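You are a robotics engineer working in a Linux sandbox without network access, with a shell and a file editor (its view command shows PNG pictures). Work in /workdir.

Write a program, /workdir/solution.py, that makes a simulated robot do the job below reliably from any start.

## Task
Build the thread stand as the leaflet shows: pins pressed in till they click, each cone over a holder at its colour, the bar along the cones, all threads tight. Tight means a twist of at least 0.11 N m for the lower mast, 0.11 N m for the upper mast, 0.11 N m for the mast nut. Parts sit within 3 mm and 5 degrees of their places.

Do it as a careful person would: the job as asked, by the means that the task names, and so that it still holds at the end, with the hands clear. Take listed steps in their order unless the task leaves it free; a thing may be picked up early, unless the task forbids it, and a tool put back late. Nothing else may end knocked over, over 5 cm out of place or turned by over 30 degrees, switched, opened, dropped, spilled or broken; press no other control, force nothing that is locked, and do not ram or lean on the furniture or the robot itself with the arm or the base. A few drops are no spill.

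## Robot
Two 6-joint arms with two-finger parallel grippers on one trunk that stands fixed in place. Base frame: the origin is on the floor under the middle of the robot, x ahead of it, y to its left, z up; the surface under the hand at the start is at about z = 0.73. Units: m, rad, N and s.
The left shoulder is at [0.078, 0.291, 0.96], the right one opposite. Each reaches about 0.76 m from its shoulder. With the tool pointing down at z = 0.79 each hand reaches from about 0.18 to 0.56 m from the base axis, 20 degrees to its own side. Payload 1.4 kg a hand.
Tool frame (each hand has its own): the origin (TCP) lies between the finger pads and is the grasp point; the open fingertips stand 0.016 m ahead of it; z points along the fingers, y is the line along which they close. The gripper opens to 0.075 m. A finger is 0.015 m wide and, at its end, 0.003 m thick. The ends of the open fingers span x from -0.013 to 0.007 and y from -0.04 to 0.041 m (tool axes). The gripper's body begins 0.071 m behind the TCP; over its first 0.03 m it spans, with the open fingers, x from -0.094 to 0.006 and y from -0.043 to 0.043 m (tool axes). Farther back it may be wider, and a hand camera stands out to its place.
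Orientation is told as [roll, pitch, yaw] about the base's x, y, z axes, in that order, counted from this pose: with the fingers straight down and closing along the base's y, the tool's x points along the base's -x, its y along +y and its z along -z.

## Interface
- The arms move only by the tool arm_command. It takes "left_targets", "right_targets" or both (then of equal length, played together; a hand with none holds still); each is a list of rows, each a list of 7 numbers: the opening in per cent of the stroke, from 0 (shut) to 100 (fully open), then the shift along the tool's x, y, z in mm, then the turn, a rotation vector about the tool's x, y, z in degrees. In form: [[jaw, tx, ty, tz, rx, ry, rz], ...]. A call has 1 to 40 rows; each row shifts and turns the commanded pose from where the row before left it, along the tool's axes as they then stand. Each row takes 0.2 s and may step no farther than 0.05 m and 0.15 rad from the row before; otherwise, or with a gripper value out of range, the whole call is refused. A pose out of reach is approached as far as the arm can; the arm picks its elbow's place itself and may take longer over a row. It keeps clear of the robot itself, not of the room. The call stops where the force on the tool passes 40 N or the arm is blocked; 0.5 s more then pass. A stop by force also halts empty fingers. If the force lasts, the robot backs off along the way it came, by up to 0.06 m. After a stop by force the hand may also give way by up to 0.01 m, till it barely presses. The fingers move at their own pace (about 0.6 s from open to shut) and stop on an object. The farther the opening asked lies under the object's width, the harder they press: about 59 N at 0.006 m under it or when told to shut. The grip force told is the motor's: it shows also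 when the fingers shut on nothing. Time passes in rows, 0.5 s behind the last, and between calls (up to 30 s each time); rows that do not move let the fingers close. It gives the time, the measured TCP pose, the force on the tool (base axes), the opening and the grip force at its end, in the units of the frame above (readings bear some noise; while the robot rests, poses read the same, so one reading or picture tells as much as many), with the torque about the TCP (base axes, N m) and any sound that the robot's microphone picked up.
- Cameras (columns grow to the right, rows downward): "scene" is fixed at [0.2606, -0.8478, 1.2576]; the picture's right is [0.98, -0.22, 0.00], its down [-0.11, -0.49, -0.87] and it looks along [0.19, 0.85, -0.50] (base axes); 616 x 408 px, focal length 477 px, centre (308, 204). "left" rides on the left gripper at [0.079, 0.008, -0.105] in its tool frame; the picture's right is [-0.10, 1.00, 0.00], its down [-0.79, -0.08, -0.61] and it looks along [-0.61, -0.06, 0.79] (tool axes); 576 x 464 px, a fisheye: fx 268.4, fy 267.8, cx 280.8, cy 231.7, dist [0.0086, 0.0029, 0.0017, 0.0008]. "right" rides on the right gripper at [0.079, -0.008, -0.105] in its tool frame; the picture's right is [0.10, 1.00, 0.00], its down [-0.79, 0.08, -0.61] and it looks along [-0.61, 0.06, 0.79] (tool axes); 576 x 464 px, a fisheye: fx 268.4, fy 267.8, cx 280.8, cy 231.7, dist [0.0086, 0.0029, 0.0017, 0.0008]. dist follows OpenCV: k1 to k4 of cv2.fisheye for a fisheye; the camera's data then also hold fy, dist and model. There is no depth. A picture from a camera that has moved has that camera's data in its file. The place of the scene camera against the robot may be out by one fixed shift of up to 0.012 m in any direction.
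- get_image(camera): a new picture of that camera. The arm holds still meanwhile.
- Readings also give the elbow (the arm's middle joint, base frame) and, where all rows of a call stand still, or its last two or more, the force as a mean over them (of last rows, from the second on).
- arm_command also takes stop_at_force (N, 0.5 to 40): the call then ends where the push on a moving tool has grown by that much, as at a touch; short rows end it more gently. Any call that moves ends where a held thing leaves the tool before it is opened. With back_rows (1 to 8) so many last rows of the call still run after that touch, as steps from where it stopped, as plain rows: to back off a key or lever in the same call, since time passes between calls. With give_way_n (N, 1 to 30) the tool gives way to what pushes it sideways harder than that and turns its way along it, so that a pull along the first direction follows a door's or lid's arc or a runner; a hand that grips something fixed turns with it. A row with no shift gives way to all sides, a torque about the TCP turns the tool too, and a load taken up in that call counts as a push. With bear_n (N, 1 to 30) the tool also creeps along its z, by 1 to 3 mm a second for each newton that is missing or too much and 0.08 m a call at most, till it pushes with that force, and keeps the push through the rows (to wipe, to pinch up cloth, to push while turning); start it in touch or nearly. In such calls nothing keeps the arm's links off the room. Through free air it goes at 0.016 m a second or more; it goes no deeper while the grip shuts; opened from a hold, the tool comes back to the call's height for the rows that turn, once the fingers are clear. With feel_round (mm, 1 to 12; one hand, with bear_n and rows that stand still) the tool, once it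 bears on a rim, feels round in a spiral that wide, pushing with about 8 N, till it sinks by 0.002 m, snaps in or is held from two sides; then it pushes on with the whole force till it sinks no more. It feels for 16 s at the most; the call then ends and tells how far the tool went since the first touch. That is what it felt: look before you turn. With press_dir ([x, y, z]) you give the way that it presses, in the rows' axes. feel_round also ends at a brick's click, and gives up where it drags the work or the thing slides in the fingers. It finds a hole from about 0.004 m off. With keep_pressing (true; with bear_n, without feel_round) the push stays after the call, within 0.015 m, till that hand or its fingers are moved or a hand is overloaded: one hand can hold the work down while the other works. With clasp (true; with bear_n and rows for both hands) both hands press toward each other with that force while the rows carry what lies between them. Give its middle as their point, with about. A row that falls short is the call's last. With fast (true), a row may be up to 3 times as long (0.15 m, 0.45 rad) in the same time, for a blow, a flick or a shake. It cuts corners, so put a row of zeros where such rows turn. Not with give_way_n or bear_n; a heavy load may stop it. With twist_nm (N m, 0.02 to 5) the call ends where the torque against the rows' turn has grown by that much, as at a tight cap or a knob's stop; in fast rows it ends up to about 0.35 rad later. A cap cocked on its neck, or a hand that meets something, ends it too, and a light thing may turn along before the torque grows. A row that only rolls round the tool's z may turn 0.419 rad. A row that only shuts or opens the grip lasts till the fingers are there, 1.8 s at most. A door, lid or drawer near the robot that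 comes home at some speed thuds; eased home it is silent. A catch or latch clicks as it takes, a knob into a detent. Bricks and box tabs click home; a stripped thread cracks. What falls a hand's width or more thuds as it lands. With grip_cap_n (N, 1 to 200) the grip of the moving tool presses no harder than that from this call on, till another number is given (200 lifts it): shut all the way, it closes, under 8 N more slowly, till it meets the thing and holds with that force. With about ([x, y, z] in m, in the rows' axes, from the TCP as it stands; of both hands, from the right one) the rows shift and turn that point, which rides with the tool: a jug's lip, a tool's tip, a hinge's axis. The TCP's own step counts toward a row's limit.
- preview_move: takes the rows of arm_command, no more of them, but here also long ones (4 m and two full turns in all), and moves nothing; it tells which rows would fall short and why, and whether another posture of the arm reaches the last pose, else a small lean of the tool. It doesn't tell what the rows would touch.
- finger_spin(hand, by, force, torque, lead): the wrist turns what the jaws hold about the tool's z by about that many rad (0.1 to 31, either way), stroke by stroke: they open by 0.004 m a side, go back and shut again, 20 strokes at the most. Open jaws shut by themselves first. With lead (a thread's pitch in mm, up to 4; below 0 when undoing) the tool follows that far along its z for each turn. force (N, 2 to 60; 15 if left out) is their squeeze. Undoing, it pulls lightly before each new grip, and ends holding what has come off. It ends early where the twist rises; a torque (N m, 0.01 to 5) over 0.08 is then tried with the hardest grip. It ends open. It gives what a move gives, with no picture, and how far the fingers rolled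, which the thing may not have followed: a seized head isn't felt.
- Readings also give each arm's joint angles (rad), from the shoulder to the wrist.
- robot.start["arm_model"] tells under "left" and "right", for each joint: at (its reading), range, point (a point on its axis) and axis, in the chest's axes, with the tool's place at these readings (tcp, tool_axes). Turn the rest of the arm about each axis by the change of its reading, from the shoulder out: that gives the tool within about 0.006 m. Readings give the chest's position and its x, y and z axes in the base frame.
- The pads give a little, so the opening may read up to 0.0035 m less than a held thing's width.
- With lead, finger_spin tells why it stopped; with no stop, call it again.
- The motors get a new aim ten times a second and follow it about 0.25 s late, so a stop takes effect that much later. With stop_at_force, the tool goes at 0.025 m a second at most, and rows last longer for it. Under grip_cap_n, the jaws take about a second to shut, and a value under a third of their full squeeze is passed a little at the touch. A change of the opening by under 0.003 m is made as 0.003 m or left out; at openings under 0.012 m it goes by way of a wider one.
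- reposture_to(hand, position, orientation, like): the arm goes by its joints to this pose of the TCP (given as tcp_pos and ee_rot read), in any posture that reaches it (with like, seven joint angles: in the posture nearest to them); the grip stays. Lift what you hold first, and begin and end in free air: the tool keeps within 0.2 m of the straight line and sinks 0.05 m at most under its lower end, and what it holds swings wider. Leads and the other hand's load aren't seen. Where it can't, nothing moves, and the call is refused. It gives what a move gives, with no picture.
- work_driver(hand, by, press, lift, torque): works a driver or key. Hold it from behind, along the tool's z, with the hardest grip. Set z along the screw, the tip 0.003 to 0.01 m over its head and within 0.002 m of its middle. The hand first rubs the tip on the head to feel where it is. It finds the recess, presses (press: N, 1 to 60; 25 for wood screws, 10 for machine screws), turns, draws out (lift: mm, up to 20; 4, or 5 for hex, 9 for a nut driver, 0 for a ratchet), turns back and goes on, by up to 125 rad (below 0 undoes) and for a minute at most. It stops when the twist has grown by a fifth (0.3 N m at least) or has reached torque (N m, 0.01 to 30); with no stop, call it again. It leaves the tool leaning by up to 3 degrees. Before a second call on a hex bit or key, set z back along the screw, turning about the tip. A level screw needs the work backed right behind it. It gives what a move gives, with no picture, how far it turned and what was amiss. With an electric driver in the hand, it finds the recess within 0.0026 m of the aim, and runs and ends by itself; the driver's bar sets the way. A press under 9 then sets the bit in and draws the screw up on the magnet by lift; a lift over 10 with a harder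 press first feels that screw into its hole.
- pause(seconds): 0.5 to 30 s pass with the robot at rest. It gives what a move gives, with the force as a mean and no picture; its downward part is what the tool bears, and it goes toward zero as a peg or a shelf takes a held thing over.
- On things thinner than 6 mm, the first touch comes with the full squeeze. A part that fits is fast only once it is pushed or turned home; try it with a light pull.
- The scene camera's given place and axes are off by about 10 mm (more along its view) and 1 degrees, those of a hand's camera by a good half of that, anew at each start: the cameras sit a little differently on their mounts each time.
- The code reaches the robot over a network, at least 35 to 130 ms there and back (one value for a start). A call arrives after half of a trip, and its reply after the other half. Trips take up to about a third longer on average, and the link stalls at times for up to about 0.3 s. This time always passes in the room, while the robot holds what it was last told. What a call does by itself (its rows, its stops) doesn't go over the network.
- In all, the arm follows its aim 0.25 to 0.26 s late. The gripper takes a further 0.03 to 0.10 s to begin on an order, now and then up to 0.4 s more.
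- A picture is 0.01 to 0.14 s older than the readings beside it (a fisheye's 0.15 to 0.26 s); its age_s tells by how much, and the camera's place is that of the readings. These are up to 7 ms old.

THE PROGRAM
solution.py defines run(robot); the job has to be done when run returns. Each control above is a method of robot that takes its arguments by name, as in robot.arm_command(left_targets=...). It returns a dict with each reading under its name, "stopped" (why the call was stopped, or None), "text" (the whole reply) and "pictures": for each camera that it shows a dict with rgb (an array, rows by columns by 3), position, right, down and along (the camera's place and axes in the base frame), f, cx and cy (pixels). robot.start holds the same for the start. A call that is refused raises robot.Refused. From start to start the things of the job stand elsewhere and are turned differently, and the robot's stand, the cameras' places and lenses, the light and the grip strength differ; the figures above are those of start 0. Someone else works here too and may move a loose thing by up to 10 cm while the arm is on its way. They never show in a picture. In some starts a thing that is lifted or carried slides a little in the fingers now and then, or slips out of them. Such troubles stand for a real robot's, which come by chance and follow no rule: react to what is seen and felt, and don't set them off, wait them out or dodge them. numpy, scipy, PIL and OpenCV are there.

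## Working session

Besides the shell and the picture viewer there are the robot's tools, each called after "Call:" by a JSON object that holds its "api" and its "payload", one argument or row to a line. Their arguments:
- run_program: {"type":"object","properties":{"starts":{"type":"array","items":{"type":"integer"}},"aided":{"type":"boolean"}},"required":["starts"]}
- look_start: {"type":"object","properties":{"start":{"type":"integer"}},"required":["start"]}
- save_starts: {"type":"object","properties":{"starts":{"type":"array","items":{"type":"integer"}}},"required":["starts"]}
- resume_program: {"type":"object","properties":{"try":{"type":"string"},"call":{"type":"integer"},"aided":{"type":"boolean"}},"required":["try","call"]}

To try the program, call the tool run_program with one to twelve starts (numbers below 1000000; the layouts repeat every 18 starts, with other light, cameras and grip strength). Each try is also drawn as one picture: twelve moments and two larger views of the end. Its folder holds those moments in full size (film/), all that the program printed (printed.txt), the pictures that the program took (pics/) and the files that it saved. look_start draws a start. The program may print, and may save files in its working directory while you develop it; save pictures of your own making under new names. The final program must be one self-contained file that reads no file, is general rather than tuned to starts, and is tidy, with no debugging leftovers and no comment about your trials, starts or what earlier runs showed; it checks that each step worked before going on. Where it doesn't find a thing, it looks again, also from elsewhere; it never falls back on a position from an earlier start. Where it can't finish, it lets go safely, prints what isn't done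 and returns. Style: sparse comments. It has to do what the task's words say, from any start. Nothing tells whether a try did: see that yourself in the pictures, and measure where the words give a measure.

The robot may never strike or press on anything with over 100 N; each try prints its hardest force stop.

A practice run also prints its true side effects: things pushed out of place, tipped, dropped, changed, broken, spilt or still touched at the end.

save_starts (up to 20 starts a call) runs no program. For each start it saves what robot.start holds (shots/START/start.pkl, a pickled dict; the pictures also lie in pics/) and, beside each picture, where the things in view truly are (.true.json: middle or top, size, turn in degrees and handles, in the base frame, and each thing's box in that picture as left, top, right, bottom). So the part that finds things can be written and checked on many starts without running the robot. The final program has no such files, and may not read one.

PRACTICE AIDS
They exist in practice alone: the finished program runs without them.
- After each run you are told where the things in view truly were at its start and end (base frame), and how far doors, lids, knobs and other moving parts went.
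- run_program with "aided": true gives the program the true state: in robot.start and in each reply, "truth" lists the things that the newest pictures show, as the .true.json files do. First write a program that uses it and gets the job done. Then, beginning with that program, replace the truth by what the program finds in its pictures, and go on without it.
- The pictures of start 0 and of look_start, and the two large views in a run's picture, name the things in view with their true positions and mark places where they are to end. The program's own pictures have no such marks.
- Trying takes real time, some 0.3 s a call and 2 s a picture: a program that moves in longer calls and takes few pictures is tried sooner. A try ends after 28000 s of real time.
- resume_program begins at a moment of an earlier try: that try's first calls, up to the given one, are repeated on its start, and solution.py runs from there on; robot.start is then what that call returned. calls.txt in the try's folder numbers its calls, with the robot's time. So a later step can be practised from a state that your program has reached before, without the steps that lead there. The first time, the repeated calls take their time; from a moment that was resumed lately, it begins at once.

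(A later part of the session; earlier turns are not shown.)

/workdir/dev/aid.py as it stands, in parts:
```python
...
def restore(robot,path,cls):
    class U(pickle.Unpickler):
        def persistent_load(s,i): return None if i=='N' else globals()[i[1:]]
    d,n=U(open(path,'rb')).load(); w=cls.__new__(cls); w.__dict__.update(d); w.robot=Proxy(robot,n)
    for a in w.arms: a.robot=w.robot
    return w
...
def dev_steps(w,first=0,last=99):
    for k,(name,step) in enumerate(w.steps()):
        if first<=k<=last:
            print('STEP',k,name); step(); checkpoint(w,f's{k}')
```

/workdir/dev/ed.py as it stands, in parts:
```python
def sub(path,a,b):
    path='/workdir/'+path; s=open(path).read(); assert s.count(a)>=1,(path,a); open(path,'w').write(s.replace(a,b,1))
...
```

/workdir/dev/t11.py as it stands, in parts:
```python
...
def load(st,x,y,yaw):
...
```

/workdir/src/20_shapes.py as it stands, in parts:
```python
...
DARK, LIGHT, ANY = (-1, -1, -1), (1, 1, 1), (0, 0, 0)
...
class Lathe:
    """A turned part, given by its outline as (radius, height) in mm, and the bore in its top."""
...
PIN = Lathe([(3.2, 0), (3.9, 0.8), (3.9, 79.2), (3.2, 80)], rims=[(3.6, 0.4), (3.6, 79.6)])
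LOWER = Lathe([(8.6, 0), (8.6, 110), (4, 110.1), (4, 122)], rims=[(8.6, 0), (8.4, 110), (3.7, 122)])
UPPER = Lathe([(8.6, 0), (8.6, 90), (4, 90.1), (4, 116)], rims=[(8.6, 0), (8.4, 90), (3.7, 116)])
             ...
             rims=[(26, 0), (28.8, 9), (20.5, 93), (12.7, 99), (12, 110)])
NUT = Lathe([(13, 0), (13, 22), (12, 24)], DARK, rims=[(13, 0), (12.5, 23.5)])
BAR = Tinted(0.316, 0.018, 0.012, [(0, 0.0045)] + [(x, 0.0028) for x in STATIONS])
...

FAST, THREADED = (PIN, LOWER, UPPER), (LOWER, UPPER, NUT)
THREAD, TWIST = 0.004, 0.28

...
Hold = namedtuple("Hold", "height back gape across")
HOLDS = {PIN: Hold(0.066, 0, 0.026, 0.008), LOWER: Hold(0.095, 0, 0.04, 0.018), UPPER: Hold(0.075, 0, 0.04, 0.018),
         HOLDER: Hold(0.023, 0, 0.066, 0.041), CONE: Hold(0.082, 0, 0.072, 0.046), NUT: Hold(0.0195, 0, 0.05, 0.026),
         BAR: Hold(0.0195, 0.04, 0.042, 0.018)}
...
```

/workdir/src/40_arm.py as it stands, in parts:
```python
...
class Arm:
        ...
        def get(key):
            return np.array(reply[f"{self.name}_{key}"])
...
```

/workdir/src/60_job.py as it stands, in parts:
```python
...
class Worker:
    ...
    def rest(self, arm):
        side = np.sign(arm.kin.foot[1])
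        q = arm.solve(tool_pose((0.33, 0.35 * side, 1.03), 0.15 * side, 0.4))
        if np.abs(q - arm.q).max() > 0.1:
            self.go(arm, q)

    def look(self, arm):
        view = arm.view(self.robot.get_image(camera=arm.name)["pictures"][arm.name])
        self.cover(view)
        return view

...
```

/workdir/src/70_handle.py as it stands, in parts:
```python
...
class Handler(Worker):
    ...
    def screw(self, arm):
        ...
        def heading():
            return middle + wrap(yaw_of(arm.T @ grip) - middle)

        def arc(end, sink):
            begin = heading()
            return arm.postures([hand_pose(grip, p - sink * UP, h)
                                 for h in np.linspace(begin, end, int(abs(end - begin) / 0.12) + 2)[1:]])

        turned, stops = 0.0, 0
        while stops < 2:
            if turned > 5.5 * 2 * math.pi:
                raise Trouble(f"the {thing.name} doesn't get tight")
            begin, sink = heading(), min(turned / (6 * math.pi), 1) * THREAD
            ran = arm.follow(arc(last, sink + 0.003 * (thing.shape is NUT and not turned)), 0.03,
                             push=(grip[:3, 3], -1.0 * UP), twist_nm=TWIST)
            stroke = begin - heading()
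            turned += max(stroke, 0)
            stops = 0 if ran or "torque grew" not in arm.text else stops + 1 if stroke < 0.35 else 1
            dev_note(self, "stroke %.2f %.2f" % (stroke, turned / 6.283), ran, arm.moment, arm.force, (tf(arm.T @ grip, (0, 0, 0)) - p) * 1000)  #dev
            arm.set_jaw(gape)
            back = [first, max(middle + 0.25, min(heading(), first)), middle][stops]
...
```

```bash
cd /workdir; cat src/80_build.py; cat dev/aid.py dev/build.py dev/e1.py dev/e12.py dev/ed.py dev/show.py
```

```text
# ---------------------------------------------------------------- the job

MAST_FOOT = BOSS + 0.11
MAST_TOP = MAST_FOOT + 0.09


class Builder(Handler):
    def loose(self, shape, name=None):
        return [t for t in self.things if t.shape is shape and t.seat is None and name in (None, t.name)]

    def stud(self, T=None):
        return tf(self.base.T if T is None else T, (0, AXIS_Y, BOSS))

    def set_aside(self, thing, wish, keep_free=(), goal=None, rise=0.0):
        """Moves a part to a free spot, from which it can later be taken to goal."""
        holder = [arm for arm in self.arms if arm.held is thing]
        best, was, judged = (-np.inf, None, None), thing.T, 0
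        for spot in self.free_spots(thing, wish, keep_free):
            if holder:
                there = Plan(self.placing(holder[0], thing, holder[0].grip, spot, 0.03)[0], holder[0], thing, None, None)
            else:
                there = self.plan([thing], spot, 0.03)
            if there.merit == -np.inf:
                continue
            there.arm.held, held, thing.T = None, there.arm.held, spot
            merit = min(self.plan([thing], goal, rise).merit, there.merit + 0.3)
            there.arm.held, thing.T = held, was
            judged += 1
            if merit > best[0]:
                best = (merit, there, spot)
            if best[0] > 1.3 - 0.02 * judged:
                break
        merit, there, spot = best
        dev_note(self, "aside", thing.name, merit, judged, spot is not None and (spot[:3, 3], yaw_of(spot), there.arm.name))  #dev
        if spot is None:
            raise Trouble(f"there is no free spot for the {thing.name}")
        if not holder:
            self.pick(there)
        self.put_down(there.arm, spot)

    def site(self):
        """The pose within easy reach that the base is drawn to, the ground it sweeps, and what is in its way."""
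        start, others = self.base.T, [t for t in self.things if t is not self.base]
        feet = [tf(t.T, t.shape.balls[:, :3]) * LEVEL + (TABLE + 0.01) * UP for t in others]
        owner = np.repeat(np.arange(len(others)), [len(X) for X in feet])
        feet, radii = np.vstack(feet), np.hstack([t.shape.balls[:, 3] for t in others])

        def awkward(T):
            return max(self.left.span(self.stud(T)) - 0.48, 0) + max(self.right.span(self.stud(T)) - 0.5, 0)

        best = (awkward(start) - 0.04, None, [], [])
        for x, y in itertools.product(np.arange(0.43, start[0, 3], 0.01), np.arange(-0.1, 0.101, 0.01)):
            T = flat(x, y, yaw_of(start))
            if awkward(T) >= best[0] or not self.on_table(tf(T, corners(-0.18, 0.18, -0.04, 0.04, 0)), -0.01).all():
                continue
            sweep = [Thing("way", self.base.shape, start + s * (T - start)) for s in np.linspace(0.15, 1, 6)]
            touched = [others[k] for k in set(owner[Solids(sweep).distance(feet) - radii < 0.018])]
            cost = awkward(T) + 0.025 * len(touched) + 0.02 * norm((T - start)[:2, 3])
            if cost < best[0] and all(t.shape in (BAR, NUT, HOLDER, CONE) for t in touched):
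                best = (cost, T, sweep, touched)
        return best[1:]

    def stud_grip(self, arm, way):
        """The best way to take the base by its stud and draw it along way: merit, grip and heading."""
        room, p = self.room(arm, [self.base], alone=True, width=0.03), self.stud()
        for tilt in TILTS:
            grip = inv(shift(0, 0, 0.0075) @ tool_pose((0, 0, 0), 0, tilt) @ shift(0, 0, -0.007))
            options = []
            for heading in arm.bearing(p) + np.arange(-45, 46, 15) * DEG:
                merits = [self.approach(room, grip, p + s * way, [heading], 0.035)[0] for s in (0, 0.5, 1)]
                options.append((min(merits), grip, heading))
            best = max(options, key=lambda option: option[0])
            if best[0] > 1.1 - tilt or tilt == TILTS[-1]:
                return best

    def haul(self, arm, way):
        """Draws the base a short way by its stud, lifting some of its weight."""
        merit, grip, heading = self.stud_grip(arm, way)
        if merit == -np.inf:
            raise Trouble("the base is out of reach")
        self.rest(self.other(arm))
        arm.jaw = 0.03
        self.go(arm, arm.solve(hand_pose(grip, self.stud() + 0.035 * UP, heading)))
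        view = self.look(arm)
        fit = self.refit(self.base, view)
        dev_fit(self, "haul", self.base, view, fit)  #dev
        if fit.score < 0.35:
            raise Trouble("the base isn't where it was")
        start, point = self.stud(fit.T), tf(grip, (0, 0, 0.0075))
        arm.slide(hand_pose(grip, start + 0.004 * UP, heading))
        arm.settle(hand_pose(grip, start, heading), 0.0012, upright=1)
        arm.set_jaw(0)
        pull, moved = 6.0, np.zeros(3)
        for _ in range(40):
            rest = way - moved
            if norm(rest) < 0.008 or not 0.004 < arm.width < 0.012:
                break
            step = unit(rest) * min(norm(rest), 0.015)
            ran = arm.bear(hand_pose(grip, start + moved + step, heading), point, pull * (unit(rest) + 0.7 * UP))
            before, moved = moved, (tf(arm.T @ grip, (0, 0, 0)) - start) * LEVEL
            pull = float(np.clip(pull + 1.5 * (1 - (moved - before) @ step / (step @ step)), 3, 17)) if ran else 6.0
            dev_note(self, "pull %.1f" % pull, moved * 1000, (tf(arm.T @ grip, (0, 0, 0)) - start)[2] * 1000, arm.force, arm.width)  #dev
        arm.set_jaw(0.03)
        self.move_base(shift(*moved) @ fit.T)
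        self.back_off(arm, 0.06)
        view = self.look(arm)
        fit = self.refit(self.base, view, 0.005, 0.06)
        dev_fit(self, "hauled", self.base, view, fit)  #dev
        if fit.score < 0.35:
            raise Trouble("the base isn't where it was drawn to")
        self.move_base(fit.T)

    def draw_in(self):
        """Clears the way and draws the base to where both hands can work on it."""
        T, sweep, in_way = self.site()
        dev_note(self, "site", T is not None and T[:3, 3], [t.name for t in in_way])  #dev
        if T is None:
            return
        for thing in in_way:
            if thing.shape is not BAR:
                self.set_aside(thing, lambda p: norm(p - thing.p), sweep)
        arms = sorted(self.arms, key=lambda arm: arm.span(self.stud()))
        bars = [t for t in in_way if t.shape is BAR]
        if bars and not any(arm.held for arm in arms):
            plans = [self.plan(bars, None, 0, [self.other(arm)]) for arm in arms]
            way = unit(self.stud(T) - self.stud()) * 0.03
            self.things.remove(bars[0])
            merits = [min(plan.merit, 0.5 + self.stud_grip(arm, way)[0]) for arm, plan in zip(arms, plans)]
            self.things.append(bars[0])
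            dev_note(self, "bar arms", merits, [p.merit for p in plans])  #dev
            if max(merits) == -np.inf:
                raise Trouble("the bar can't be lifted out of the base's way")
            self.pick(plans[int(np.argmax(merits))])
        arm = [arm for arm in arms if not arm.held][0]
        for _ in range(6):
            way = self.stud(T) - self.stud()
            if norm(way) > 0.015:
                self.haul(arm, way / math.ceil(norm(way) / 0.13))
        if self.other(arm).held:
            self.park_bar()

    def park_bar(self):
        """Lays the bar down where it can be reached when the cones stand on the base."""
        bar = self.loose(BAR)[0]
        coming = [Thing("cone", CONE, self.base.T @ shift(x, AXIS_Y, PLATE)) for x in STATIONS]
        coming.append(Thing("mast", LOWER, self.base.T @ shift(0, AXIS_Y, BOSS)))
        self.things += coming
        try:
            self.set_aside(bar, lambda p: norm(p - self.stud()), (), self.base.T @ shift(0, AXIS_Y, MAST_TOP), 0.041)
        finally:
            self.things = [t for t in self.things if t not in coming]

    def fetch(self, things, seat):
        """Takes up one of these parts with a hand that can bring it to its seat."""
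        goal, rise = self.base.T @ shift(seat.x, AXIS_Y, seat.z), seat.entry - seat.z + 0.015
        plan = self.plan(things, goal, rise)
        dev_note(self, "plan", plan.merit, plan.arm and (plan.arm.name, plan.thing.name, lean_of(plan.grip @ pose(DOWN))))  #dev
        if plan.merit < 0.3 and things[0].shape not in FAST:
            thing = max(things, key=lambda t: self.plan([t], None, 0).merit)
            self.set_aside(thing, lambda p: max(arm.span(p) for arm in self.arms), (), goal, rise)
            plan = self.plan([thing], goal, rise)
        if plan.arm is None:
            raise Trouble(f"the {things[0].name} can't be taken to its place")
        self.pick(plan)
        return plan.arm, plan.thing

    def leave(self, arm, seat):
        """Lets go of a part at its seat and looks whether it stays there."""
        thing = arm.held
        self.release(arm)
        thing.seat = shift(seat.x, AXIS_Y, seat.z)
        self.move_base(self.base.T)
        self.base.shape.filled |= {k for k, x in enumerate(STATIONS) if x == seat.x}
        view = self.look(arm)
        fit = self.refit(thing, view, 0.001, 0.05)
        dev_fit(self, "left", thing, view, fit)  #dev

    def fit_pin(self, x):
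        seat = Seat(x, PLATE - 0.012, PLATE, 0.0016)
        arm, pin = self.fetch(self.loose(PIN), seat)
        at, height = self.offer(arm, seat, 0.0028, 6.5)
        for force in (9, 12, 14, 16, 18, 21, 24):
            arm.bear(at(height() - 0.002), arm.grip[:3, 3], -force * UP)
            dev_note(self, "press", force, height() * 1000, arm.force)  #dev
            if "snap" in arm.text or "click" in arm.text:
                break
        else:
            raise Trouble("a pin doesn't click in")
        self.leave(arm, seat)

    def fit_threaded(self, shape, seat):
        arm, part = self.fetch(self.loose(shape), seat)
        at, height = self.offer(arm, seat, 0.003, 4.5)
        arm.bear(at(seat.z + THREAD), arm.grip[:3, 3], -4 * UP)
        dev_note(self, "on thread", (height() - seat.z) * 1000)  #dev
        self.screw(arm)
        self.leave(arm, seat)

    def slip_on(self, things, seat):
        arm, part = self.fetch(things, seat)
        at, height = self.offer(arm, seat, 0.003, 4.0)
        arm.slide(at(seat.z + 0.004), 0.006, learn=False)
        for force in (2, 4):
            if force == 2 or height() > seat.z + 0.002:
                arm.bear(at(seat.z - 0.001), arm.grip[:3, 3], -force * UP)
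            dev_note(self, "down", (height() - seat.z) * 1000, arm.force)  #dev
        self.leave(arm, seat)

    def steps(self):
        """The leaflet's steps in their order; in each row the places farthest from the parts come first."""
        leftward = sorted(range(4), key=lambda k: tf(self.base.T, (STATIONS[k], 0, 0))[1])
        pin_top, colours = PLATE - 0.012 + PIN.height, self.base.shape.order
        for k in leftward:
            yield f"pin at {colours[k]}", lambda: self.fit_pin(STATIONS[k])
        yield "lower mast", lambda: self.fit_threaded(LOWER, Seat(0, BOSS, BOSS + 0.012, 0.0022))
        yield "upper mast", lambda: self.fit_threaded(UPPER, Seat(0, MAST_FOOT, MAST_FOOT + 0.012, 0.0022))
        for k in leftward:
            yield f"holder at {colours[k]}", lambda: self.slip_on(self.loose(HOLDER), Seat(STATIONS[k], PLATE, pin_top, 0.0018))
        for k in leftward[::-1]:
            name = f"{colours[k]} thread cone"
            yield name, lambda: self.slip_on(self.loose(CONE, name), Seat(STATIONS[k], PLATE, pin_top, 0.006))
        yield "guide bar", lambda: self.slip_on(self.loose(BAR), Seat(0, MAST_TOP, MAST_TOP + 0.026, 0.0014))
        yield "mast nut", lambda: self.fit_threaded(NUT, Seat(0, MAST_TOP + 0.012, MAST_TOP + 0.026, 0.0022))
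import pickle, os, time
np.set_printoptions(precision=2,suppress=True,linewidth=200)
MM=np.r_[[1e3]*3,[1/DEG]*3]
class Proxy:
    """counts calls, keeps the truth"""
    def __init__(s,robot,n=0): s.r=robot; s.n=n; s.start=robot.start; s.Refused=robot.Refused; s.truth=robot.start.get('truth',[]); s.last=None
    def __getattr__(s,k):
        f=getattr(s.r,k)
        def g(**kw):
            s.n+=1; d=f(**kw); s.last=d
            with open('log.txt','a') as fh: fh.write(f"#{s.n} {k} "+str({a:(b if not a.endswith('targets') else len(b)) for a,b in kw.items()})+' '+(extra(d['text']) if k!='get_image' else '')+'\n')
            if d.get('stopped') or 'out of reach' in d['text']: print('#',s.n,extra(d['text'])[:260])
            if d.get('pictures'): s.truth=d.get('truth',[])
            return d
        return g
def extra(text):
    keep=[l for l in text.split('\n') if not l.startswith(('left_','right_','chest','clock','left joints','right joints','stops so far'))]
    return ' | '.join(keep)
SH={'spool pin':PIN,'lower mast':LOWER,'upper mast':UPPER,'cone holder':HOLDER,'thread guide bar':BAR}
def truth_things(start):
    import json
    out=[]
    for t in start:
        n=t['name']; sh=CONE if 'thread cone' in n else Base() if 'base' in n else SH.get(n)
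        if sh is None: continue
        out.append(Thing(n,sh,flat(*t['centre'][:2],t['yaw']*DEG,t['foot_top_z'][0])))
    return out
def aided_world(w,layout=None):
    w.things=truth_things(layout or w.robot.start['truth'])
    w.base=[t for t in w.things if 'base' in t.name][0]; w.base.shape.order=COLOURS
    P=np.array([t.p for t in w.things if t.shape is PIN]); d=P[P[:,1].argmax()]-P[P[:,1].argmin()]
    w.things.append(Thing('pin rack',PIN_RACK,flat(*P.mean(0)[:2],math.atan2(d[1],d[0]))))
    P=np.array([t.p for t in w.things if t.shape in(LOWER,UPPER)]); d=P[1]-P[0]
    w.things.append(Thing('mast rack',MAST_RACK,flat(*P.mean(0)[:2],math.atan2(d[1],d[0]))))
    w.things.append(Thing('leaflet',Block(.1,.3,0,.22),flat(w.base.p[0]+.22,w.base.p[1]+.02)))
def regauge(w,B0):
    G=w.base.T@inv(B0); w.gauge=G
    for t in w.things:
        if t is not w.base: t.T=G@t.T
def overlay(view,items,name,scale=3,crop=None):
    im=cv2.resize(np.clip(view.img*1.3,0,255).astype(np.uint8)[...,::-1],None,fx=scale,fy=scale,interpolation=cv2.INTER_CUBIC)
    for k,s in enumerate(items):
        for u,v in s.uv: cv2.circle(im,(int((u+.5)*scale),int((v+.5)*scale)),1,[(0,255,0),(0,0,255),(255,0,255),(0,255,255)][k%4],-1)
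    if crop is not None:
        u,v=view.project(np.array(crop)); u=int(np.clip(u*scale,288,im.shape[1]-288)); v=int(np.clip(v*scale,232,im.shape[0]-232)); im=im[v-232:v+232,u-288:u+288]
    cv2.imwrite(name,im)
def checkpoint(w,name):
    r=w.robot; w.robot=None
    for a in w.arms: a.robot=None
    ims=[]
    class P(pickle.Pickler):
        def persistent_id(s,o):
            if isinstance(o,(Lathe,Tinted)):
                for k,v in globals().items():
                    if v is o: return 'G'+k
            if isinstance(o,np.ndarray) and o.size>100000: return 'N'
            if isinstance(o,type) and o.__name__ in globals() and globals()[o.__name__] is o and o.__module__==Thing.__module__: return 'G'+o.__name__
    with open(name+'.ck','wb') as f: P(f).dump((w.__dict__,r.n))
    w.robot=r
    for a in w.arms: a.robot=r
    print('checkpoint',name,'call',r.n,'real %.0f cpu %.0f'%(time.time()-T00,time.process_time()))
def restore(robot,path,cls):
    class U(pickle.Unpickler):
        def persistent_load(s,i): return None if i=='N' else globals()[i[1:]]
    d,n=U(open(path,'rb')).load(); w=cls.__new__(cls); w.__dict__.update(d); w.robot=Proxy(robot,n)
    for a in w.arms: a.robot=w.robot
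    return w
def true_of(w,name,near):
    L=[t for t in w.robot.truth if t['name']==name]
    if not L: return None
    return min(L,key=lambda t:norm(np.array(t['centre'])-near))
def st(a,tag): print(tag,'#',a.robot.n,a.T[:3,3]*1e3,'F',a.force,'w %.1f %.0f'%(a.width*1e3,a.squeeze),extra(a.text)[:200] if not a.stopped else '')

T00=time.time(); OVER=True
def fmt(x):
    if isinstance(x,(float,np.floating)): return '%.2f'%x
    return str(x)
def dev_note(w,*a): print('  #%d'%w.robot.n,*map(fmt,a))
def dev_fit(w,tag,thing,view,fit):
    tr=[t for t in w.robot.truth if t['name']==thing.name]
    tr=min(tr,key=lambda t:norm(np.array(t['centre'])-thing.p)) if tr else None
    print('  #%d'%w.robot.n,tag,thing.name,untwist(inv(thing.T)@fit.T)*MM,'score %.2f n %d share %.2f'%(fit.score,fit.count,fit.share),tr and (tr['centre'][:2],tr['foot_top_z'][0],tr['yaw'],tr['tilt']) or '')
    if OVER:
        os.makedirs('o',exist_ok=True); overlay(view,fit.sights(fit.T),'o/%03d_%s.jpg'%(w.robot.n,tag.split()[0]),2)
def hull_of(things):
    P=np.vstack([tf(t.T,t.shape.balls[:,:3])[:,:2] for t in things]); return cv2.convexHull(P.astype(np.float32))
def dev_steps(w,first=0,last=99):
    for k,(name,step) in enumerate(w.steps()):
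        if first<=k<=last:
            print('STEP',k,name); step(); checkpoint(w,f's{k}')
import sys,glob
parts=sorted(glob.glob('/workdir/src/*.py'))
txt=''.join(open(p).read() for p in parts).rstrip()+'\n'
if len(sys.argv)==1: txt=''.join(l for l in txt.splitlines(True) if not l.rstrip().endswith('#dev'))
for extra in sys.argv[1:]: txt+='\n\n'+open('/workdir/dev/'+extra).read()
open('/workdir/solution.py','w').write(txt); compile(txt,'solution.py','exec')
def run(robot):
    w=Worker(Proxy(robot)); aided_world(w); B0=w.base.T
    t0=time.process_time()
    w.calibrate(10,.89,0,8); regauge(w,B0)
    print(len(w.sightings),np.array([s.misfit for s in w.sightings]),untwist(inv(B0)@w.base.T)*MM,time.process_time()-t0)
    for a in w.arms: print(a.cal.x*1e3,a.lag*1e3)
    w.rest(w.right)
    checkpoint(w,'cal')
    a=w.left
    # close looks at every part
    VV=[]
    for t in w.things:
        if t.shape not in(PIN,LOWER,UPPER,HOLDER,BAR): continue
        room=w.room(a); p=t.p+(0,0,t.shape.height+.035)
        for tilt in(.3,.5,.7,.9):
            q=a.solve(tool_pose(p,room.bearing(p),tilt),.08)
            if q is not None and room.clearance(q)[0]>.01: break
        else: print('none',t.name); continue
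        w.go(a,q); e=untwist(inv(a.T)@tool_pose(p,room.bearing(p),tilt))*MM; n=w.robot.n
        e2=a.settle(tool_pose(p,room.bearing(p),tilt))
        v=w.look(a); f=w.refit(t,v)
        print(t.name,e,'settled %.1f in %d'%(e2*1e3,w.robot.n-n-1),'fit',untwist(inv(t.T)@f.T)*MM,'%.2f'%f.score,f.count)
        overlay(v,[(t.shape,f.T,[t])],f'o{len(VV)}.png',crop=t.p+(0,0,t.shape.height/2)); VV.append(v)
def run(robot):
    w=restore(robot,'/workdir/runs/021_start12/s4.ck',Builder)
    dev_steps(w,5)
def sub(path,a,b):
    path='/workdir/'+path; s=open(path).read(); assert s.count(a)>=1,(path,a); open(path,'w').write(s.replace(a,b,1))
def between(path,a,b,new):
    path='/workdir/'+path; s=open(path).read(); i=s.index(a); j=s.index(b,i+1) if b else len(s); open(path,'w').write(s[:i]+new+s[j:])
import sys, cv2, numpy as np, glob
# show.py out cols scale files...
out=sys.argv[1]; cols=int(sys.argv[2]); sc=float(sys.argv[3]); ims=[]
for f in sys.argv[4:]:
    im=cv2.imread(f); c=np.zeros((464,616 if any('scene' in g or 'film' in g for g in sys.argv[4:]) else 576,3),np.uint8)
    if im.shape[0]>c.shape[0] or im.shape[1]>c.shape[1]:
        k=min(c.shape[0]/im.shape[0],c.shape[1]/im.shape[1]); im=cv2.resize(im,None,fx=k,fy=k,interpolation=cv2.INTER_AREA)
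    c[:im.shape[0],:im.shape[1]]=im[:c.shape[0],:c.shape[1]]
    c=cv2.resize(c,None,fx=sc,fy=sc,interpolation=cv2.INTER_CUBIC if sc>1 else cv2.INTER_AREA)
    cv2.putText(c,f.split('/')[-1][:-4],(5,16),0,.5,(0,255,255),1); ims.append(c)
while len(ims)%cols: ims.append(ims[0]*0)
cv2.imwrite(out,np.vstack([np.hstack(ims[i:i+cols]) for i in range(0,len(ims),cols)]))
```

```bash
cd /workdir; ls runs/022_start12; tail -30 runs/022_start12/printed.txt; tail -60 runs/022_start12/calls.txt | cut -c1-200
```

```text
calls.txt
film
film.png
log.txt
o
pics
printed.txt
s10.ck
s11.ck
s12.ck
s13.ck
s14.ck
s5.ck
s6.ck
s7.ck
s8.ck
s9.ck
solution.py
  #513 stroke 2.40 2.09 True [ 0.01 -0.02  0.09] [-3.4 -7.6  0.8] [ 0.91  0.03 -2.77]
  #519 stroke 2.41 2.48 True [ 0.17 -0.1   0.05] [-4.5 -8.2  0. ] [ -0.22   1.56 -10.48]
  #525 stroke 2.39 2.86 True [-0.25  0.11  0.1 ] [-5.  -8.9 -0.2] [ 1.45 -1.41  0.42]
  #530 stroke 2.39 3.24 True [-0.13  0.05  0.07] [-5.4 -7.4 -0.3] [ 0.65 -0.03 -2.69]
  #535 stroke 2.40 3.62 True [ 0.02 -0.02  0.08] [-4.6 -7.3  0.5] [ 0.3   0.63 -4.88]
  #540 stroke 2.39 4.00 True [0.03 0.04 0.07] [-5.7 -9.8  0.4] [-0.21  0.79 -5.59]
  #546 stroke 2.39 4.38 True [-0.23  0.1   0.09] [-4.3 -8.  -0.9] [ 1.38 -0.91 -2.49]
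  #552 stroke 2.40 4.76 True [-0.09  0.04  0.08] [-2.9 -7.8 -0.7] [ 0.43  0.63 -7.09]
  #558 stroke 2.39 5.14 True [-0.1   0.1   0.04] [-4.3 -7.9 -0.7] [ 0.06  0.29 -6.8 ]
  #563 stroke 2.38 5.52 True [0.01 0.1  0.04] [-4.6 -8.   0.1] [-0.52  0.86 -4.49]
Traceback (most recent call last):
  File "solution.py", line 1624, in run
    dev_steps(w,5)
    ~~~~~~~~~^^^^^
  File "solution.py", line 1619, in dev_steps
    print('STEP',k,name); step(); checkpoint(w,f's{k}')
                          ~~~~^^
  File "solution.py", line 1527, in <lambda>
    yield "mast nut", lambda: self.fit_threaded(NUT, Seat(0, MAST_TOP + 0.012, MAST_TOP + 0.026, 0.0022))
                              ~~~~~~~~~~~~~~~~~^^^^^^^^^^^^^^^^^^^^^^^^^^^^^^^^^^^^^^^^^^^^^^^^^^^^^^^^^^
  File "solution.py", line 1500, in fit_threaded
    self.screw(arm)
    ~~~~~~~~~~^^^^^
  File "solution.py", line 1287, in screw
    raise Trouble(f"the {thing.name} doesn't get tight")
<run_path>.Trouble: the mast nut doesn't get tight
507 1023.3 s arm_command
508 1024.9 s arm_command
509 1030.1 s arm_command
510 1031.5 s arm_command
511 1032.5 s arm_command
512 1034.1 s arm_command
513 1039.9 s arm_command
514 1041.5 s arm_command
515 1046.7 s arm_command
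516 1048.1 s arm_command
517 1049.1 s arm_command
518 1050.7 s arm_command
519 1056.7 s arm_command
520 1058.3 s arm_command
521 1063.7 s arm_command
522 1065.2 s arm_command
523 1066.6 s arm_command
524 1068.2 s arm_command
525 1073.6 s arm_command
526 1075.2 s arm_command
527 1080.5 s arm_command
528 1081.9 s arm_command
529 1084.0 s arm_command
530 1089.4 s arm_command
531 1091.0 s arm_command
532 1096.3 s arm_command
533 1097.7 s arm_command
534 1099.8 s arm_command
535 1105.0 s arm_command
536 1106.5 s arm_command
537 1111.8 s arm_command
538 1113.2 s arm_command
539 1114.8 s arm_command
540 1120.0 s arm_command
541 1121.5 s arm_command
542 1126.8 s arm_command
543 1128.2 s arm_command
544 1129.6 s arm_command
545 1131.2 s arm_command
546 1136.4 s arm_command
547 1138.0 s arm_command
548 1143.2 s arm_command
549 1144.6 s arm_command
550 1145.9 s arm_command
551 1147.5 s arm_command
552 1152.9 s arm_command
553 1154.5 s arm_command
554 1159.7 s arm_command
555 1161.1 s arm_command
556 1162.5 s arm_command
557 1164.1 s arm_command
558 1169.5 s arm_command
559 1171.1 s arm_command
560 1176.3 s arm_command
561 1177.7 s arm_command
562 1179.4 s arm_command
563 1184.6 s arm_command
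564 1186.2 s arm_command
565 1191.3 s arm_command
566 1193.0 s arm_command
```

```bash
cd /workdir; sed -n '/STEP 15/,/stroke 2.40 2.09/p' runs/022_start12/printed.txt | cut -c1-250; ls runs/022_start12/film runs/022_start12/o | tail -40; python3 -c "
import pickle,json,glob
for s in range(18):
    for f in sorted(glob.glob(f'shots/{s}/pics/*.true.json')):
        for t in json.load(open(f)) if isinstance(json.load(open(f)),list) else json.load(open(f)).get('things',[]):
            if 'nut' in t['name']: print(s,f[-22:],t)
" | head
```

```text
STEP 15 mast nut
  #465 plan 1.33 ('right', 'mast nut', 0.8599999999999999)
  #468 pick mast nut [-1.91  1.1   0.16  0.02  0.02 -0.  ] score 0.46 n 43 share 1.00 ([0.216, 0.071], 0.73, -104.0, 0)
  #473 gripped 26.60 54.40 [ 0.14 -0.38 -0.88  0.4  -0.09  0.29]
  #476 held 0.69 0.72 mast nut [-0.36  0.12  0.23  0.    0.14  0.  ] score 0.69 n 27 share 0.66 ([0.446, 0.004], 0.992, 139.0, 1)
  #476 stand cone stand base [-0.69 -0.77 -0.27 -0.08  0.09 -0.2 ] score 0.50 n 115 share 0.78 ([0.455, 0.005], 0.73, 95.0, 0)
  #481 peck 0 [0. 0.] [-1.44  0.19] -4.80 1.70
  #482 on thread 6.08
  #483 stroke 1.19 0.19 True [-0.34  0.16  0.09] [-5.  -6.  -2.8] [ 0.09  0.09 -2.4 ]
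  #489 stroke 2.39 0.57 True [-0.07  0.01  0.09] [-4.  -6.5  0.4] [ 0.94 -0.06  1.43]
  #495 stroke 2.39 0.95 True [-0.08 -0.04  0.  ] [-4.6 -6.4 -0.4] [ 0.25 -0.05 -1.68]
  #501 stroke 2.40 1.33 True [-0.17  0.11  0.07] [-4.4 -6.2  0. ] [ 1.17 -1.08  2.64]
  #507 stroke 2.39 1.71 True [-0.1   0.04  0.05] [-4.  -6.9  0. ] [ 0.51  0.02 -2.48]
  #513 stroke 2.40 2.09 True [ 0.01 -0.02  0.09] [-3.4 -7.6  0.8] [ 0.91  0.03 -2.77]
274_left.jpg
277_pick.jpg
284_held.jpg
284_stand.jpg
294_left.jpg
296_pick.jpg
302_held.jpg
302_stand.jpg
315_left.jpg
318_pick.jpg
327_held.jpg
327_stand.jpg
340_left.jpg
342_pick.jpg
353_held.jpg
353_stand.jpg
366_left.jpg
369_pick.jpg
377_held.jpg
377_stand.jpg
388_left.jpg
390_pick.jpg
396_held.jpg
396_stand.jpg
406_left.jpg
408_pick.jpg
414_held.jpg
414_stand.jpg
422_left.jpg
424_pick.jpg
430_held.jpg
430_stand.jpg
439_left.jpg
442_pick.jpg
453_held.jpg
453_stand.jpg
465_left.jpg
468_pick.jpg
476_held.jpg
476_stand.jpg
```

View /workdir/runs/022_start12/film.png

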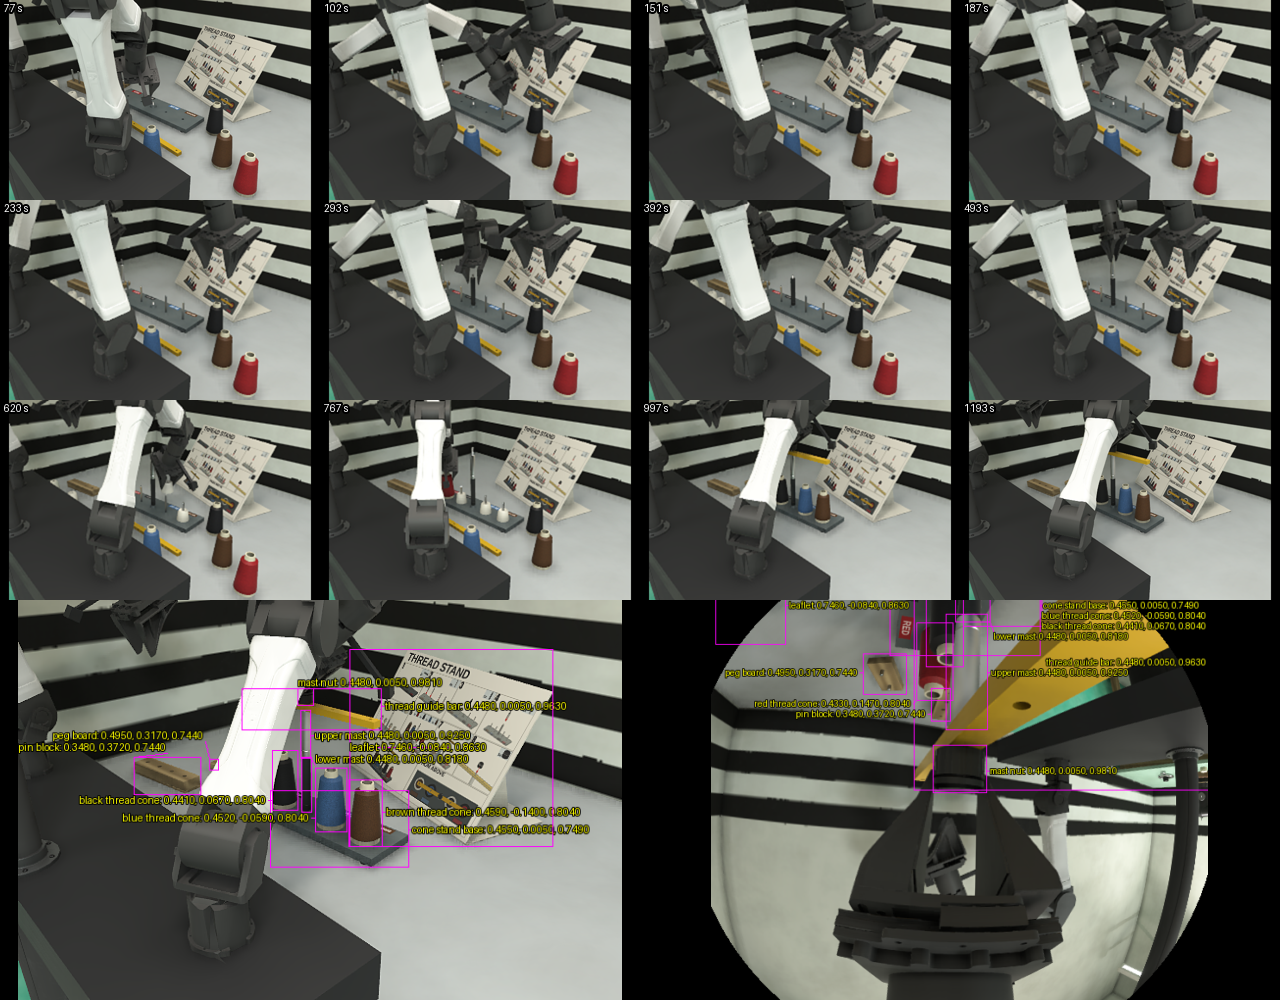

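```bash
cd /workdir; grep -n "heard\|crack" runs/022_start12/log.txt | cut -c1-200 | tail; sed -n '/^#48[0-9]/p' runs/022_start12/log.txt | cut -c1-300
cat > dev/e13.py <<'EOF'
_note=dev_note
def dev_note(w,*a):
    _note(w,*a)
    if str(a[0]).startswith(('stroke','on thread')):
        w.robot.get_image(camera='right')
        for t in w.robot.truth:
            if t['name'] in('mast nut','thread guide bar','upper mast'): print('     ',t['name'],t['centre'],t['foot_top_z'],t['yaw'],t['tilt'],end='')
        print(' w %.1f sq %.0f'%(w.right.width*1e3,w.right.squeeze))
def run(robot):
    w=restore(robot,'/workdir/runs/022_start12/s14.ck',Builder)
    dev_steps(w,15)
EOF
python3 dev/build.py aid.py e13.py
```

```text
#480 arm_command {'right_targets': 4} 
#481 arm_command {'right_targets': 4} 
#482 arm_command {'right_targets': 4} 
#483 arm_command {'right_targets': 14, 'twist_nm': 0.28} 
#484 arm_command {'right_targets': 4} 
#485 arm_command {'right_targets': 23} 
#486 arm_command {'right_targets': 4} 
#487 arm_command {'right_targets': 4} 
#488 arm_command {'right_targets': 4} 
#489 arm_command {'right_targets': 23, 'twist_nm': 0.28} 
```

Call:
{"api": "resume_program", "payload": {
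  "try": "022_start12",
  "call": 465,
  "aided": true
}}

```text
start 12: the program crashed; ended at 1182 s after 109 calls; force stops 0; side effects: cone nut is still touched; picture: runs/023_start12/film.png
truly, at the start (base frame, m): cone stand base middle [0.455, 0.005, 0.749], turned 95.0 degrees; cone holder middle [0.261, 0.479, 0.748], turned 17.0 degrees; brown thread cone middle [0.378, -0.368, 0.785], turned 78.0 degrees; cone holder middle [0.262, 0.305, 0.748], turned 122.0 degrees; blue thread cone middle [0.248, -0.215, 0.785], turned 0.0 degrees; cone holder middle [0.258, 0.226, 0.748], turned 122.0 degrees; black thread cone middle [0.5, -0.25, 0.785], turned 138.0 degrees; cone holder middle [0.302, 0.135, 0.748], turned -122.0 degrees; red thread cone middle [0.338, -0.467, 0.785], turned 128.0 degrees; thread guide bar middle [0.321, -0.101, 0.736], turned -91.0 degrees; spool pin middle [0.337, 0.437, 0.776], turned 9.0 degrees; spool pin middle [0.344, 0.394, 0.776], turned 9.0 degrees; spool pin middle [0.351, 0.35, 0.776], turned 9.0 degrees; spool pin middle [0.358, 0.307, 0.776], turned 9.0 degrees; lower mast middle [0.489, 0.345, 0.807], turned 20.0 degrees; upper mast middle [0.51, 0.289, 0.804], turned 20.0 degrees
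truly, at the end (base frame, m): cone stand base middle [0.455, 0.005, 0.749], turned 95.0 degrees; brown thread cone middle [0.459, -0.14, 0.804], turned 127.0 degrees; cone holder middle [0.435, 0.149, 0.767], turned 179.0 degrees; blue thread cone middle [0.452, -0.059, 0.804], turned -9.0 degrees; black thread cone middle [0.441, 0.067, 0.804], turned 116.0 degrees; red thread cone middle [0.433, 0.147, 0.804], turned -151.0 degrees; thread guide bar middle [0.448, 0.005, 0.963], turned -85.0 degrees; spool pin middle [0.435, 0.149, 0.777], turned -15.0 degrees; lower mast middle [0.448, 0.005, 0.818], turned -22.0 degrees; upper mast middle [0.448, 0.005, 0.925], turned -12.0 degrees; mast nut middle [0.448, 0.005, 0.981], turned -40.0 degrees; pin block middle [0.348, 0.372, 0.744], turned -81.0 degrees; peg board middle [0.495, 0.317, 0.744], turned -69.0 degrees; leaflet middle [0.746, -0.084, 0.863], turned -106.0 degrees
, 0.005, 0.925] [0.867, 0.983] -12.0 0      mast nut [0.448, 0.004, 0.983] [0.972, 0.994] -77.0 0 w 26.6 sq 54
  #549 stroke 2.40 3.99 True [-0.08  0.01  0.02] [-4.5 -7.9 -0.4] [ 0.9   0.81 -6.05]
      thread guide bar [0.448, 0.005, 0.963] [0.957, 0.97] -85.0 0      upper mast [0.448, 0.005, 0.925] [0.867, 0.983] -12.0 0      mast nut [0.448, 0.004, 0.983] [0.972, 0.994] 146.0 0 w 26.6 sq 54
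  #554 stroke 2.39 4.37 True [-0.18  0.04  0.07] [-3.3 -6.2  0. ] [ 0.82  0.53 -3.96]
      thread guide bar [0.448, 0.005, 0.963] [0.957, 0.97] -85.0 0      upper mast [0.448, 0.004, 0.925] [0.867, 0.983] -12.0 0      mast nut [0.448, 0.004, 0.982] [0.971, 0.993] 9.0 0 w 26.6 sq 54
  #559 stroke 2.39 4.75 True [-0.19  0.13  0.03] [-4.3 -6.9  0.8] [ 1.6   0.1  -3.26]
      thread guide bar [0.448, 0.005, 0.963] [0.957, 0.97] -85.0 0      upper mast [0.448, 0.004, 0.925] [0.867, 0.983] -12.0 0      mast nut [0.448, 0.004, 0.982] [0.971, 0.993] -128.0 0 w 26.3 sq 55
  #565 stroke 2.39 5.14 True [-0.24  0.12  0.07] [-4.6 -8.   0.6] [ 1.31 -0.14 -4.06]
      thread guide bar [0.448, 0.005, 0.963] [0.957, 0.97] -85.0 0      upper mast [0.448, 0.004, 0.925] [0.867, 0.983] -12.0 0      mast nut [0.448, 0.004, 0.981] [0.97, 0.992] 96.0 0 w 26.3 sq 54
  #570 stroke 2.39 5.52 True [-0.12  0.11  0.06] [-3.1 -7.  -0.6] [ 0.78  0.39 -4.55]
      thread guide bar [0.449, 0.005, 0.963] [0.957, 0.97] -85.0 0      upper mast [0.448, 0.005, 0.925] [0.867, 0.983] -12.0 0      mast nut [0.448, 0.004, 0.981] [0.97, 0.992] -41.0 0 w 26.3 sq 54
Traceback (most recent call last):
  File "solution.py", line 1632, in run
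    dev_steps(w,15)
    ~~~~~~~~~^^^^^^
  File "solution.py", line 1619, in dev_steps
    print('STEP',k,name); step(); checkpoint(w,f's{k}')
                          ~~~~^^
  File "solution.py", line 1527, in <lambda>
    yield "mast nut", lambda: self.fit_threaded(NUT, Seat(0, MAST_TOP + 0.012, MAST_TOP + 0.026, 0.0022))
                              ~~~~~~~~~~~~~~~~~^^^^^^^^^^^^^^^^^^^^^^^^^^^^^^^^^^^^^^^^^^^^^^^^^^^^^^^^^^
  File "solution.py", line 1500, in fit_threaded
    self.screw(arm)
    ~~~~~~~~~~^^^^^
  File "solution.py", line 1287, in screw
    raise Trouble(f"the {thing.name} doesn't get tight")
<run_path>.Trouble: the mast nut doesn't get tight
```

```bash
cd /workdir; grep -o "stroke [0-9. ]*\|mast nut \[[^]]*\] \[[^]]*\] [-0-9.]*" runs/023_start12/printed.txt | paste - - | head -30
```

```text
mast nut [0.449, 0.005, 0.988] [0.977, 0.999] 138.0	stroke 1.19 0.19 
mast nut [0.448, 0.004, 0.987] [0.976, 0.998] 70.0	stroke 2.39 0.57 
mast nut [0.448, 0.004, 0.987] [0.976, 0.998] -67.0	stroke 2.38 0.95 
mast nut [0.448, 0.004, 0.986] [0.975, 0.998] 158.0	stroke 2.39 1.33 
mast nut [0.449, 0.004, 0.986] [0.975, 0.997] 22.0	stroke 2.40 1.71 
mast nut [0.449, 0.004, 0.986] [0.974, 0.997] -115.0	stroke 2.38 2.09 
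mast nut [0.448, 0.004, 0.985] [0.974, 0.996] 109.0	stroke 2.39 2.47 
mast nut [0.448, 0.004, 0.985] [0.974, 0.996] -27.0	stroke 2.38 2.85 
mast nut [0.448, 0.004, 0.984] [0.973, 0.995] -163.0	stroke 2.41 3.23 
mast nut [0.449, 0.005, 0.984] [0.973, 0.995] 59.0	stroke 2.39 3.61 
mast nut [0.448, 0.004, 0.983] [0.972, 0.994] -77.0	stroke 2.40 3.99 
mast nut [0.448, 0.004, 0.983] [0.972, 0.994] 146.0	stroke 2.39 4.37 
mast nut [0.448, 0.004, 0.982] [0.971, 0.993] 9.0	stroke 2.39 4.75 
mast nut [0.448, 0.004, 0.982] [0.971, 0.993] -128.0	stroke 2.39 5.14 
mast nut [0.448, 0.004, 0.981] [0.97, 0.992] 96.0	stroke 2.39 5.52 
mast nut [0.448, 0.004, 0.981] [0.97, 0.992] -41.0	
```

```bash
cd /workdir
python3 - <<'EOF'
import sys; sys.path.insert(0,'dev')
from ed import *
sub('src/20_shapes.py','NUT = Lathe([(13, 0), (13, 22), (12, 24)], DARK, rims=[(13, 0), (12.5, 23.5)])','NUT = Lathe([(13.7, 0), (13.7, 22)], DARK, rims=[(13.7, 0), (13.5, 22)])')
sub('src/20_shapes.py','''FAST, THREADED = (PIN, LOWER, UPPER), (LOWER, UPPER, NUT)
THREAD, TWIST = 0.004, 0.28''','''FAST = (PIN, LOWER, UPPER)
THREADED = {LOWER: 0.004, UPPER: 0.004, NUT: 0.008}
PITCH, TWIST = 0.00125, 0.28''')
sub('src/20_shapes.py','NUT: Hold(0.0195, 0, 0.05, 0.026)','NUT: Hold(0.0185, 0, 0.05, 0.028)')
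sub('src/70_handle.py','''        turned, stops = 0.0, 0
        while stops < 2:
            if turned > 5.5 * 2 * math.pi:''','''        turned, stops, thread = 0.0, 0, THREADED[thing.shape]
        while stops < 2:
            if turned > (thread / PITCH + 2.5) * 2 * math.pi:''')
sub('src/70_handle.py','min(turned / (6 * math.pi), 1) * THREAD','min(turned / (2 * math.pi) * PITCH, thread)')
sub('src/80_build.py','seat.z + THREAD)','seat.z + THREADED[shape])')
EOF
cat > dev/e13.py <<'EOF'
_note=dev_note
def dev_note(w,*a):
    _note(w,*a)
    if str(a[0]).startswith(('stroke')) and float(a[0].split()[2])>5.5:
        w.robot.get_image(camera='right')
        for t in w.robot.truth:
            if t['name'] in('mast nut','thread guide bar'): print('     ',t['name'],t['centre'],t['foot_top_z'],t['yaw'],t['tilt'],end='')
        print(' w %.1f sq %.0f'%(w.right.width*1e3,w.right.squeeze))
def run(robot):
    w=restore(robot,'/workdir/runs/022_start12/s14.ck',Builder)
    dev_steps(w,15)
    w.rest(w.right); w.look(w.right)
    print([t for t in w.robot.truth if 'nut' in t['name']])
EOF
python3 dev/build.py aid.py e13.py
```

```text
(no output)
```

Call:
{"api": "resume_program", "payload": {
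  "try": "022_start12",
  "call": 465,
  "aided": true
}}

```text
start 12: the program ran to its end; ended at 1220 s after 113 calls; force stops 0; side effects: none; picture: runs/024_start12/film.png
truly, at the start (base frame, m): cone stand base middle [0.455, 0.005, 0.749], turned 95.0 degrees; cone holder middle [0.261, 0.479, 0.748], turned 17.0 degrees; brown thread cone middle [0.378, -0.368, 0.785], turned 78.0 degrees; cone holder middle [0.262, 0.305, 0.748], turned 122.0 degrees; blue thread cone middle [0.248, -0.215, 0.785], turned 0.0 degrees; cone holder middle [0.258, 0.226, 0.748], turned 122.0 degrees; black thread cone middle [0.5, -0.25, 0.785], turned 138.0 degrees; cone holder middle [0.302, 0.135, 0.748], turned -122.0 degrees; red thread cone middle [0.338, -0.467, 0.785], turned 128.0 degrees; thread guide bar middle [0.321, -0.101, 0.736], turned -91.0 degrees; spool pin middle [0.337, 0.437, 0.776], turned 9.0 degrees; spool pin middle [0.344, 0.394, 0.776], turned 9.0 degrees; spool pin middle [0.351, 0.35, 0.776], turned 9.0 degrees; spool pin middle [0.358, 0.307, 0.776], turned 9.0 degrees; lower mast middle [0.489, 0.345, 0.807], turned 20.0 degrees; upper mast middle [0.51, 0.289, 0.804], turned 20.0 degrees
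truly, at the end (base frame, m): cone stand base middle [0.455, 0.005, 0.749], turned 95.0 degrees; brown thread cone middle [0.459, -0.14, 0.804], turned 127.0 degrees; cone holder middle [0.435, 0.149, 0.767], turned 179.0 degrees; blue thread cone middle [0.452, -0.059, 0.804], turned -9.0 degrees; black thread cone middle [0.441, 0.067, 0.804], turned 116.0 degrees; red thread cone middle [0.433, 0.147, 0.804], turned -151.0 degrees; thread guide bar middle [0.448, 0.005, 0.963], turned -84.0 degrees; spool pin middle [0.435, 0.149, 0.777], turned -15.0 degrees; lower mast middle [0.448, 0.005, 0.818], turned -22.0 degrees; upper mast middle [0.448, 0.005, 0.925], turned -11.0 degrees; mast nut middle [0.448, 0.005, 0.98], turned 112.0 degrees; pin block middle [0.348, 0.372, 0.744], turned -81.0 degrees; peg board middle [0.495, 0.317, 0.744], turned -69.0 degrees
-11.5  -0.4] [ 1.17 -0.24 -0.16]
  #492 stroke 2.40 0.95 True [-0.2   0.02  0.01] [-3.5 -6.8 -0.4] [ 1.66 -0.61  0.81]
  #496 stroke 2.39 1.33 True [-0.01  0.    0.09] [-4.8 -7.3  0.3] [ 0.99 -0.06  0.52]
  #500 stroke 2.40 1.72 True [-0.01  0.03  0.05] [-0.5 -2.2  0.3] [ 2.47 -1.17  1.82]
  #506 stroke 2.40 2.10 True [-0.03  0.07  0.03] [ -7.3 -11.   -0.1] [ 1.51 -1.34 -0.88]
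  #511 stroke 2.39 2.48 True [-0.22  0.08  0.02] [-4.5 -6.8 -0.4] [ 0.91 -0.88 -1.99]
  #516 stroke 2.38 2.86 True [-0.15  0.12  0.06] [-4.2 -6.5  0. ] [ 1.36 -0.7  -1.6 ]
  #520 stroke 2.41 3.24 True [0.   0.01 0.08] [1.  0.3 0.2] [ 2.06 -1.13 -4.67]
  #526 stroke 2.39 3.62 True [-0.34  0.21  0.05] [-4.  -6.4  0.3] [ 2.01 -1.94 -0.11]
  #531 stroke 2.39 4.00 True [-0.14  0.05  0.06] [-4.3 -6.8  0.4] [ 0.9  -0.78 -4.11]
  #536 stroke 2.39 4.38 True [-0.11  0.07  0.09] [ -6.9 -11.3  -0.3] [ 1.2  -0.56 -3.51]
  #541 stroke 2.39 4.76 True [-0.06 -0.09  0.05] [-5.3 -8.   0.2] [ 1.6  -0.77 -3.4 ]
  #546 stroke 2.39 5.14 True [-0.16  0.07  0.04] [-3.3 -6.6  0.2] [ 1.31 -1.31 -3.81]
  #551 stroke 2.39 5.52 True [-0.08  0.01  0.05] [-5.1 -7.   0.3] [ 1.07 -0.96 -4.2 ]
      thread guide bar [0.448, 0.005, 0.963] [0.957, 0.97] -85.0 0      mast nut [0.449, 0.004, 0.981] [0.97, 0.992] -45.0 0 w 26.3 sq 54
  #557 stroke 2.39 5.90 True [-0.1   0.02  0.05] [-3.9 -6.4  0. ] [ 0.99 -0.64 -6.01]
      thread guide bar [0.448, 0.005, 0.963] [0.957, 0.97] -85.0 0      mast nut [0.448, 0.004, 0.98] [0.969, 0.991] 179.0 0 w 26.6 sq 54
# 563 stopped in row 11 (right hand): the torque grew by the amount asked; the commanded pose is now the measured one
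  #563 stroke 1.09 6.08 False [ 0.1  -0.05 -0.19] [-1.3  0.2 -0.3] [ 0.79 -0.25 -5.27]
      thread guide bar [0.448, 0.006, 0.963] [0.957, 0.969] -86.0 0      mast nut [0.448, 0.005, 0.98] [0.969, 0.991] 117.0 0 w 26.6 sq 53
# 570 stopped in row 3 (right hand): the torque grew by the amount asked; the commanded pose is now the measured one
  #570 stroke 0.10 6.09 False [ 0.16 -0.01 -0.27] [-2.8 -0.4 -0.8] [-0.24 -1.34 -4.99]
      thread guide bar [0.448, 0.005, 0.963] [0.957, 0.969] -84.0 0      mast nut [0.448, 0.005, 0.98] [0.969, 0.991] 112.0 0 w 26.6 sq 54
  #576 left mast nut [ 1.09  0.95  0.55 -0.01 -0.05  0.07] score 0.49 n 51 share 0.93 ([0.448, 0.005], 0.969, 112.0, 0)
checkpoint s15 call 576 real 337 cpu 4
[{'name': 'mast nut', 'centre': [0.448, 0.005, 0.98], 'size': [0.028, 0.028, 0.022], 'yaw': 112.0, 'tilt': 0, 'foot_top_z': [0.969, 0.991]}]
```

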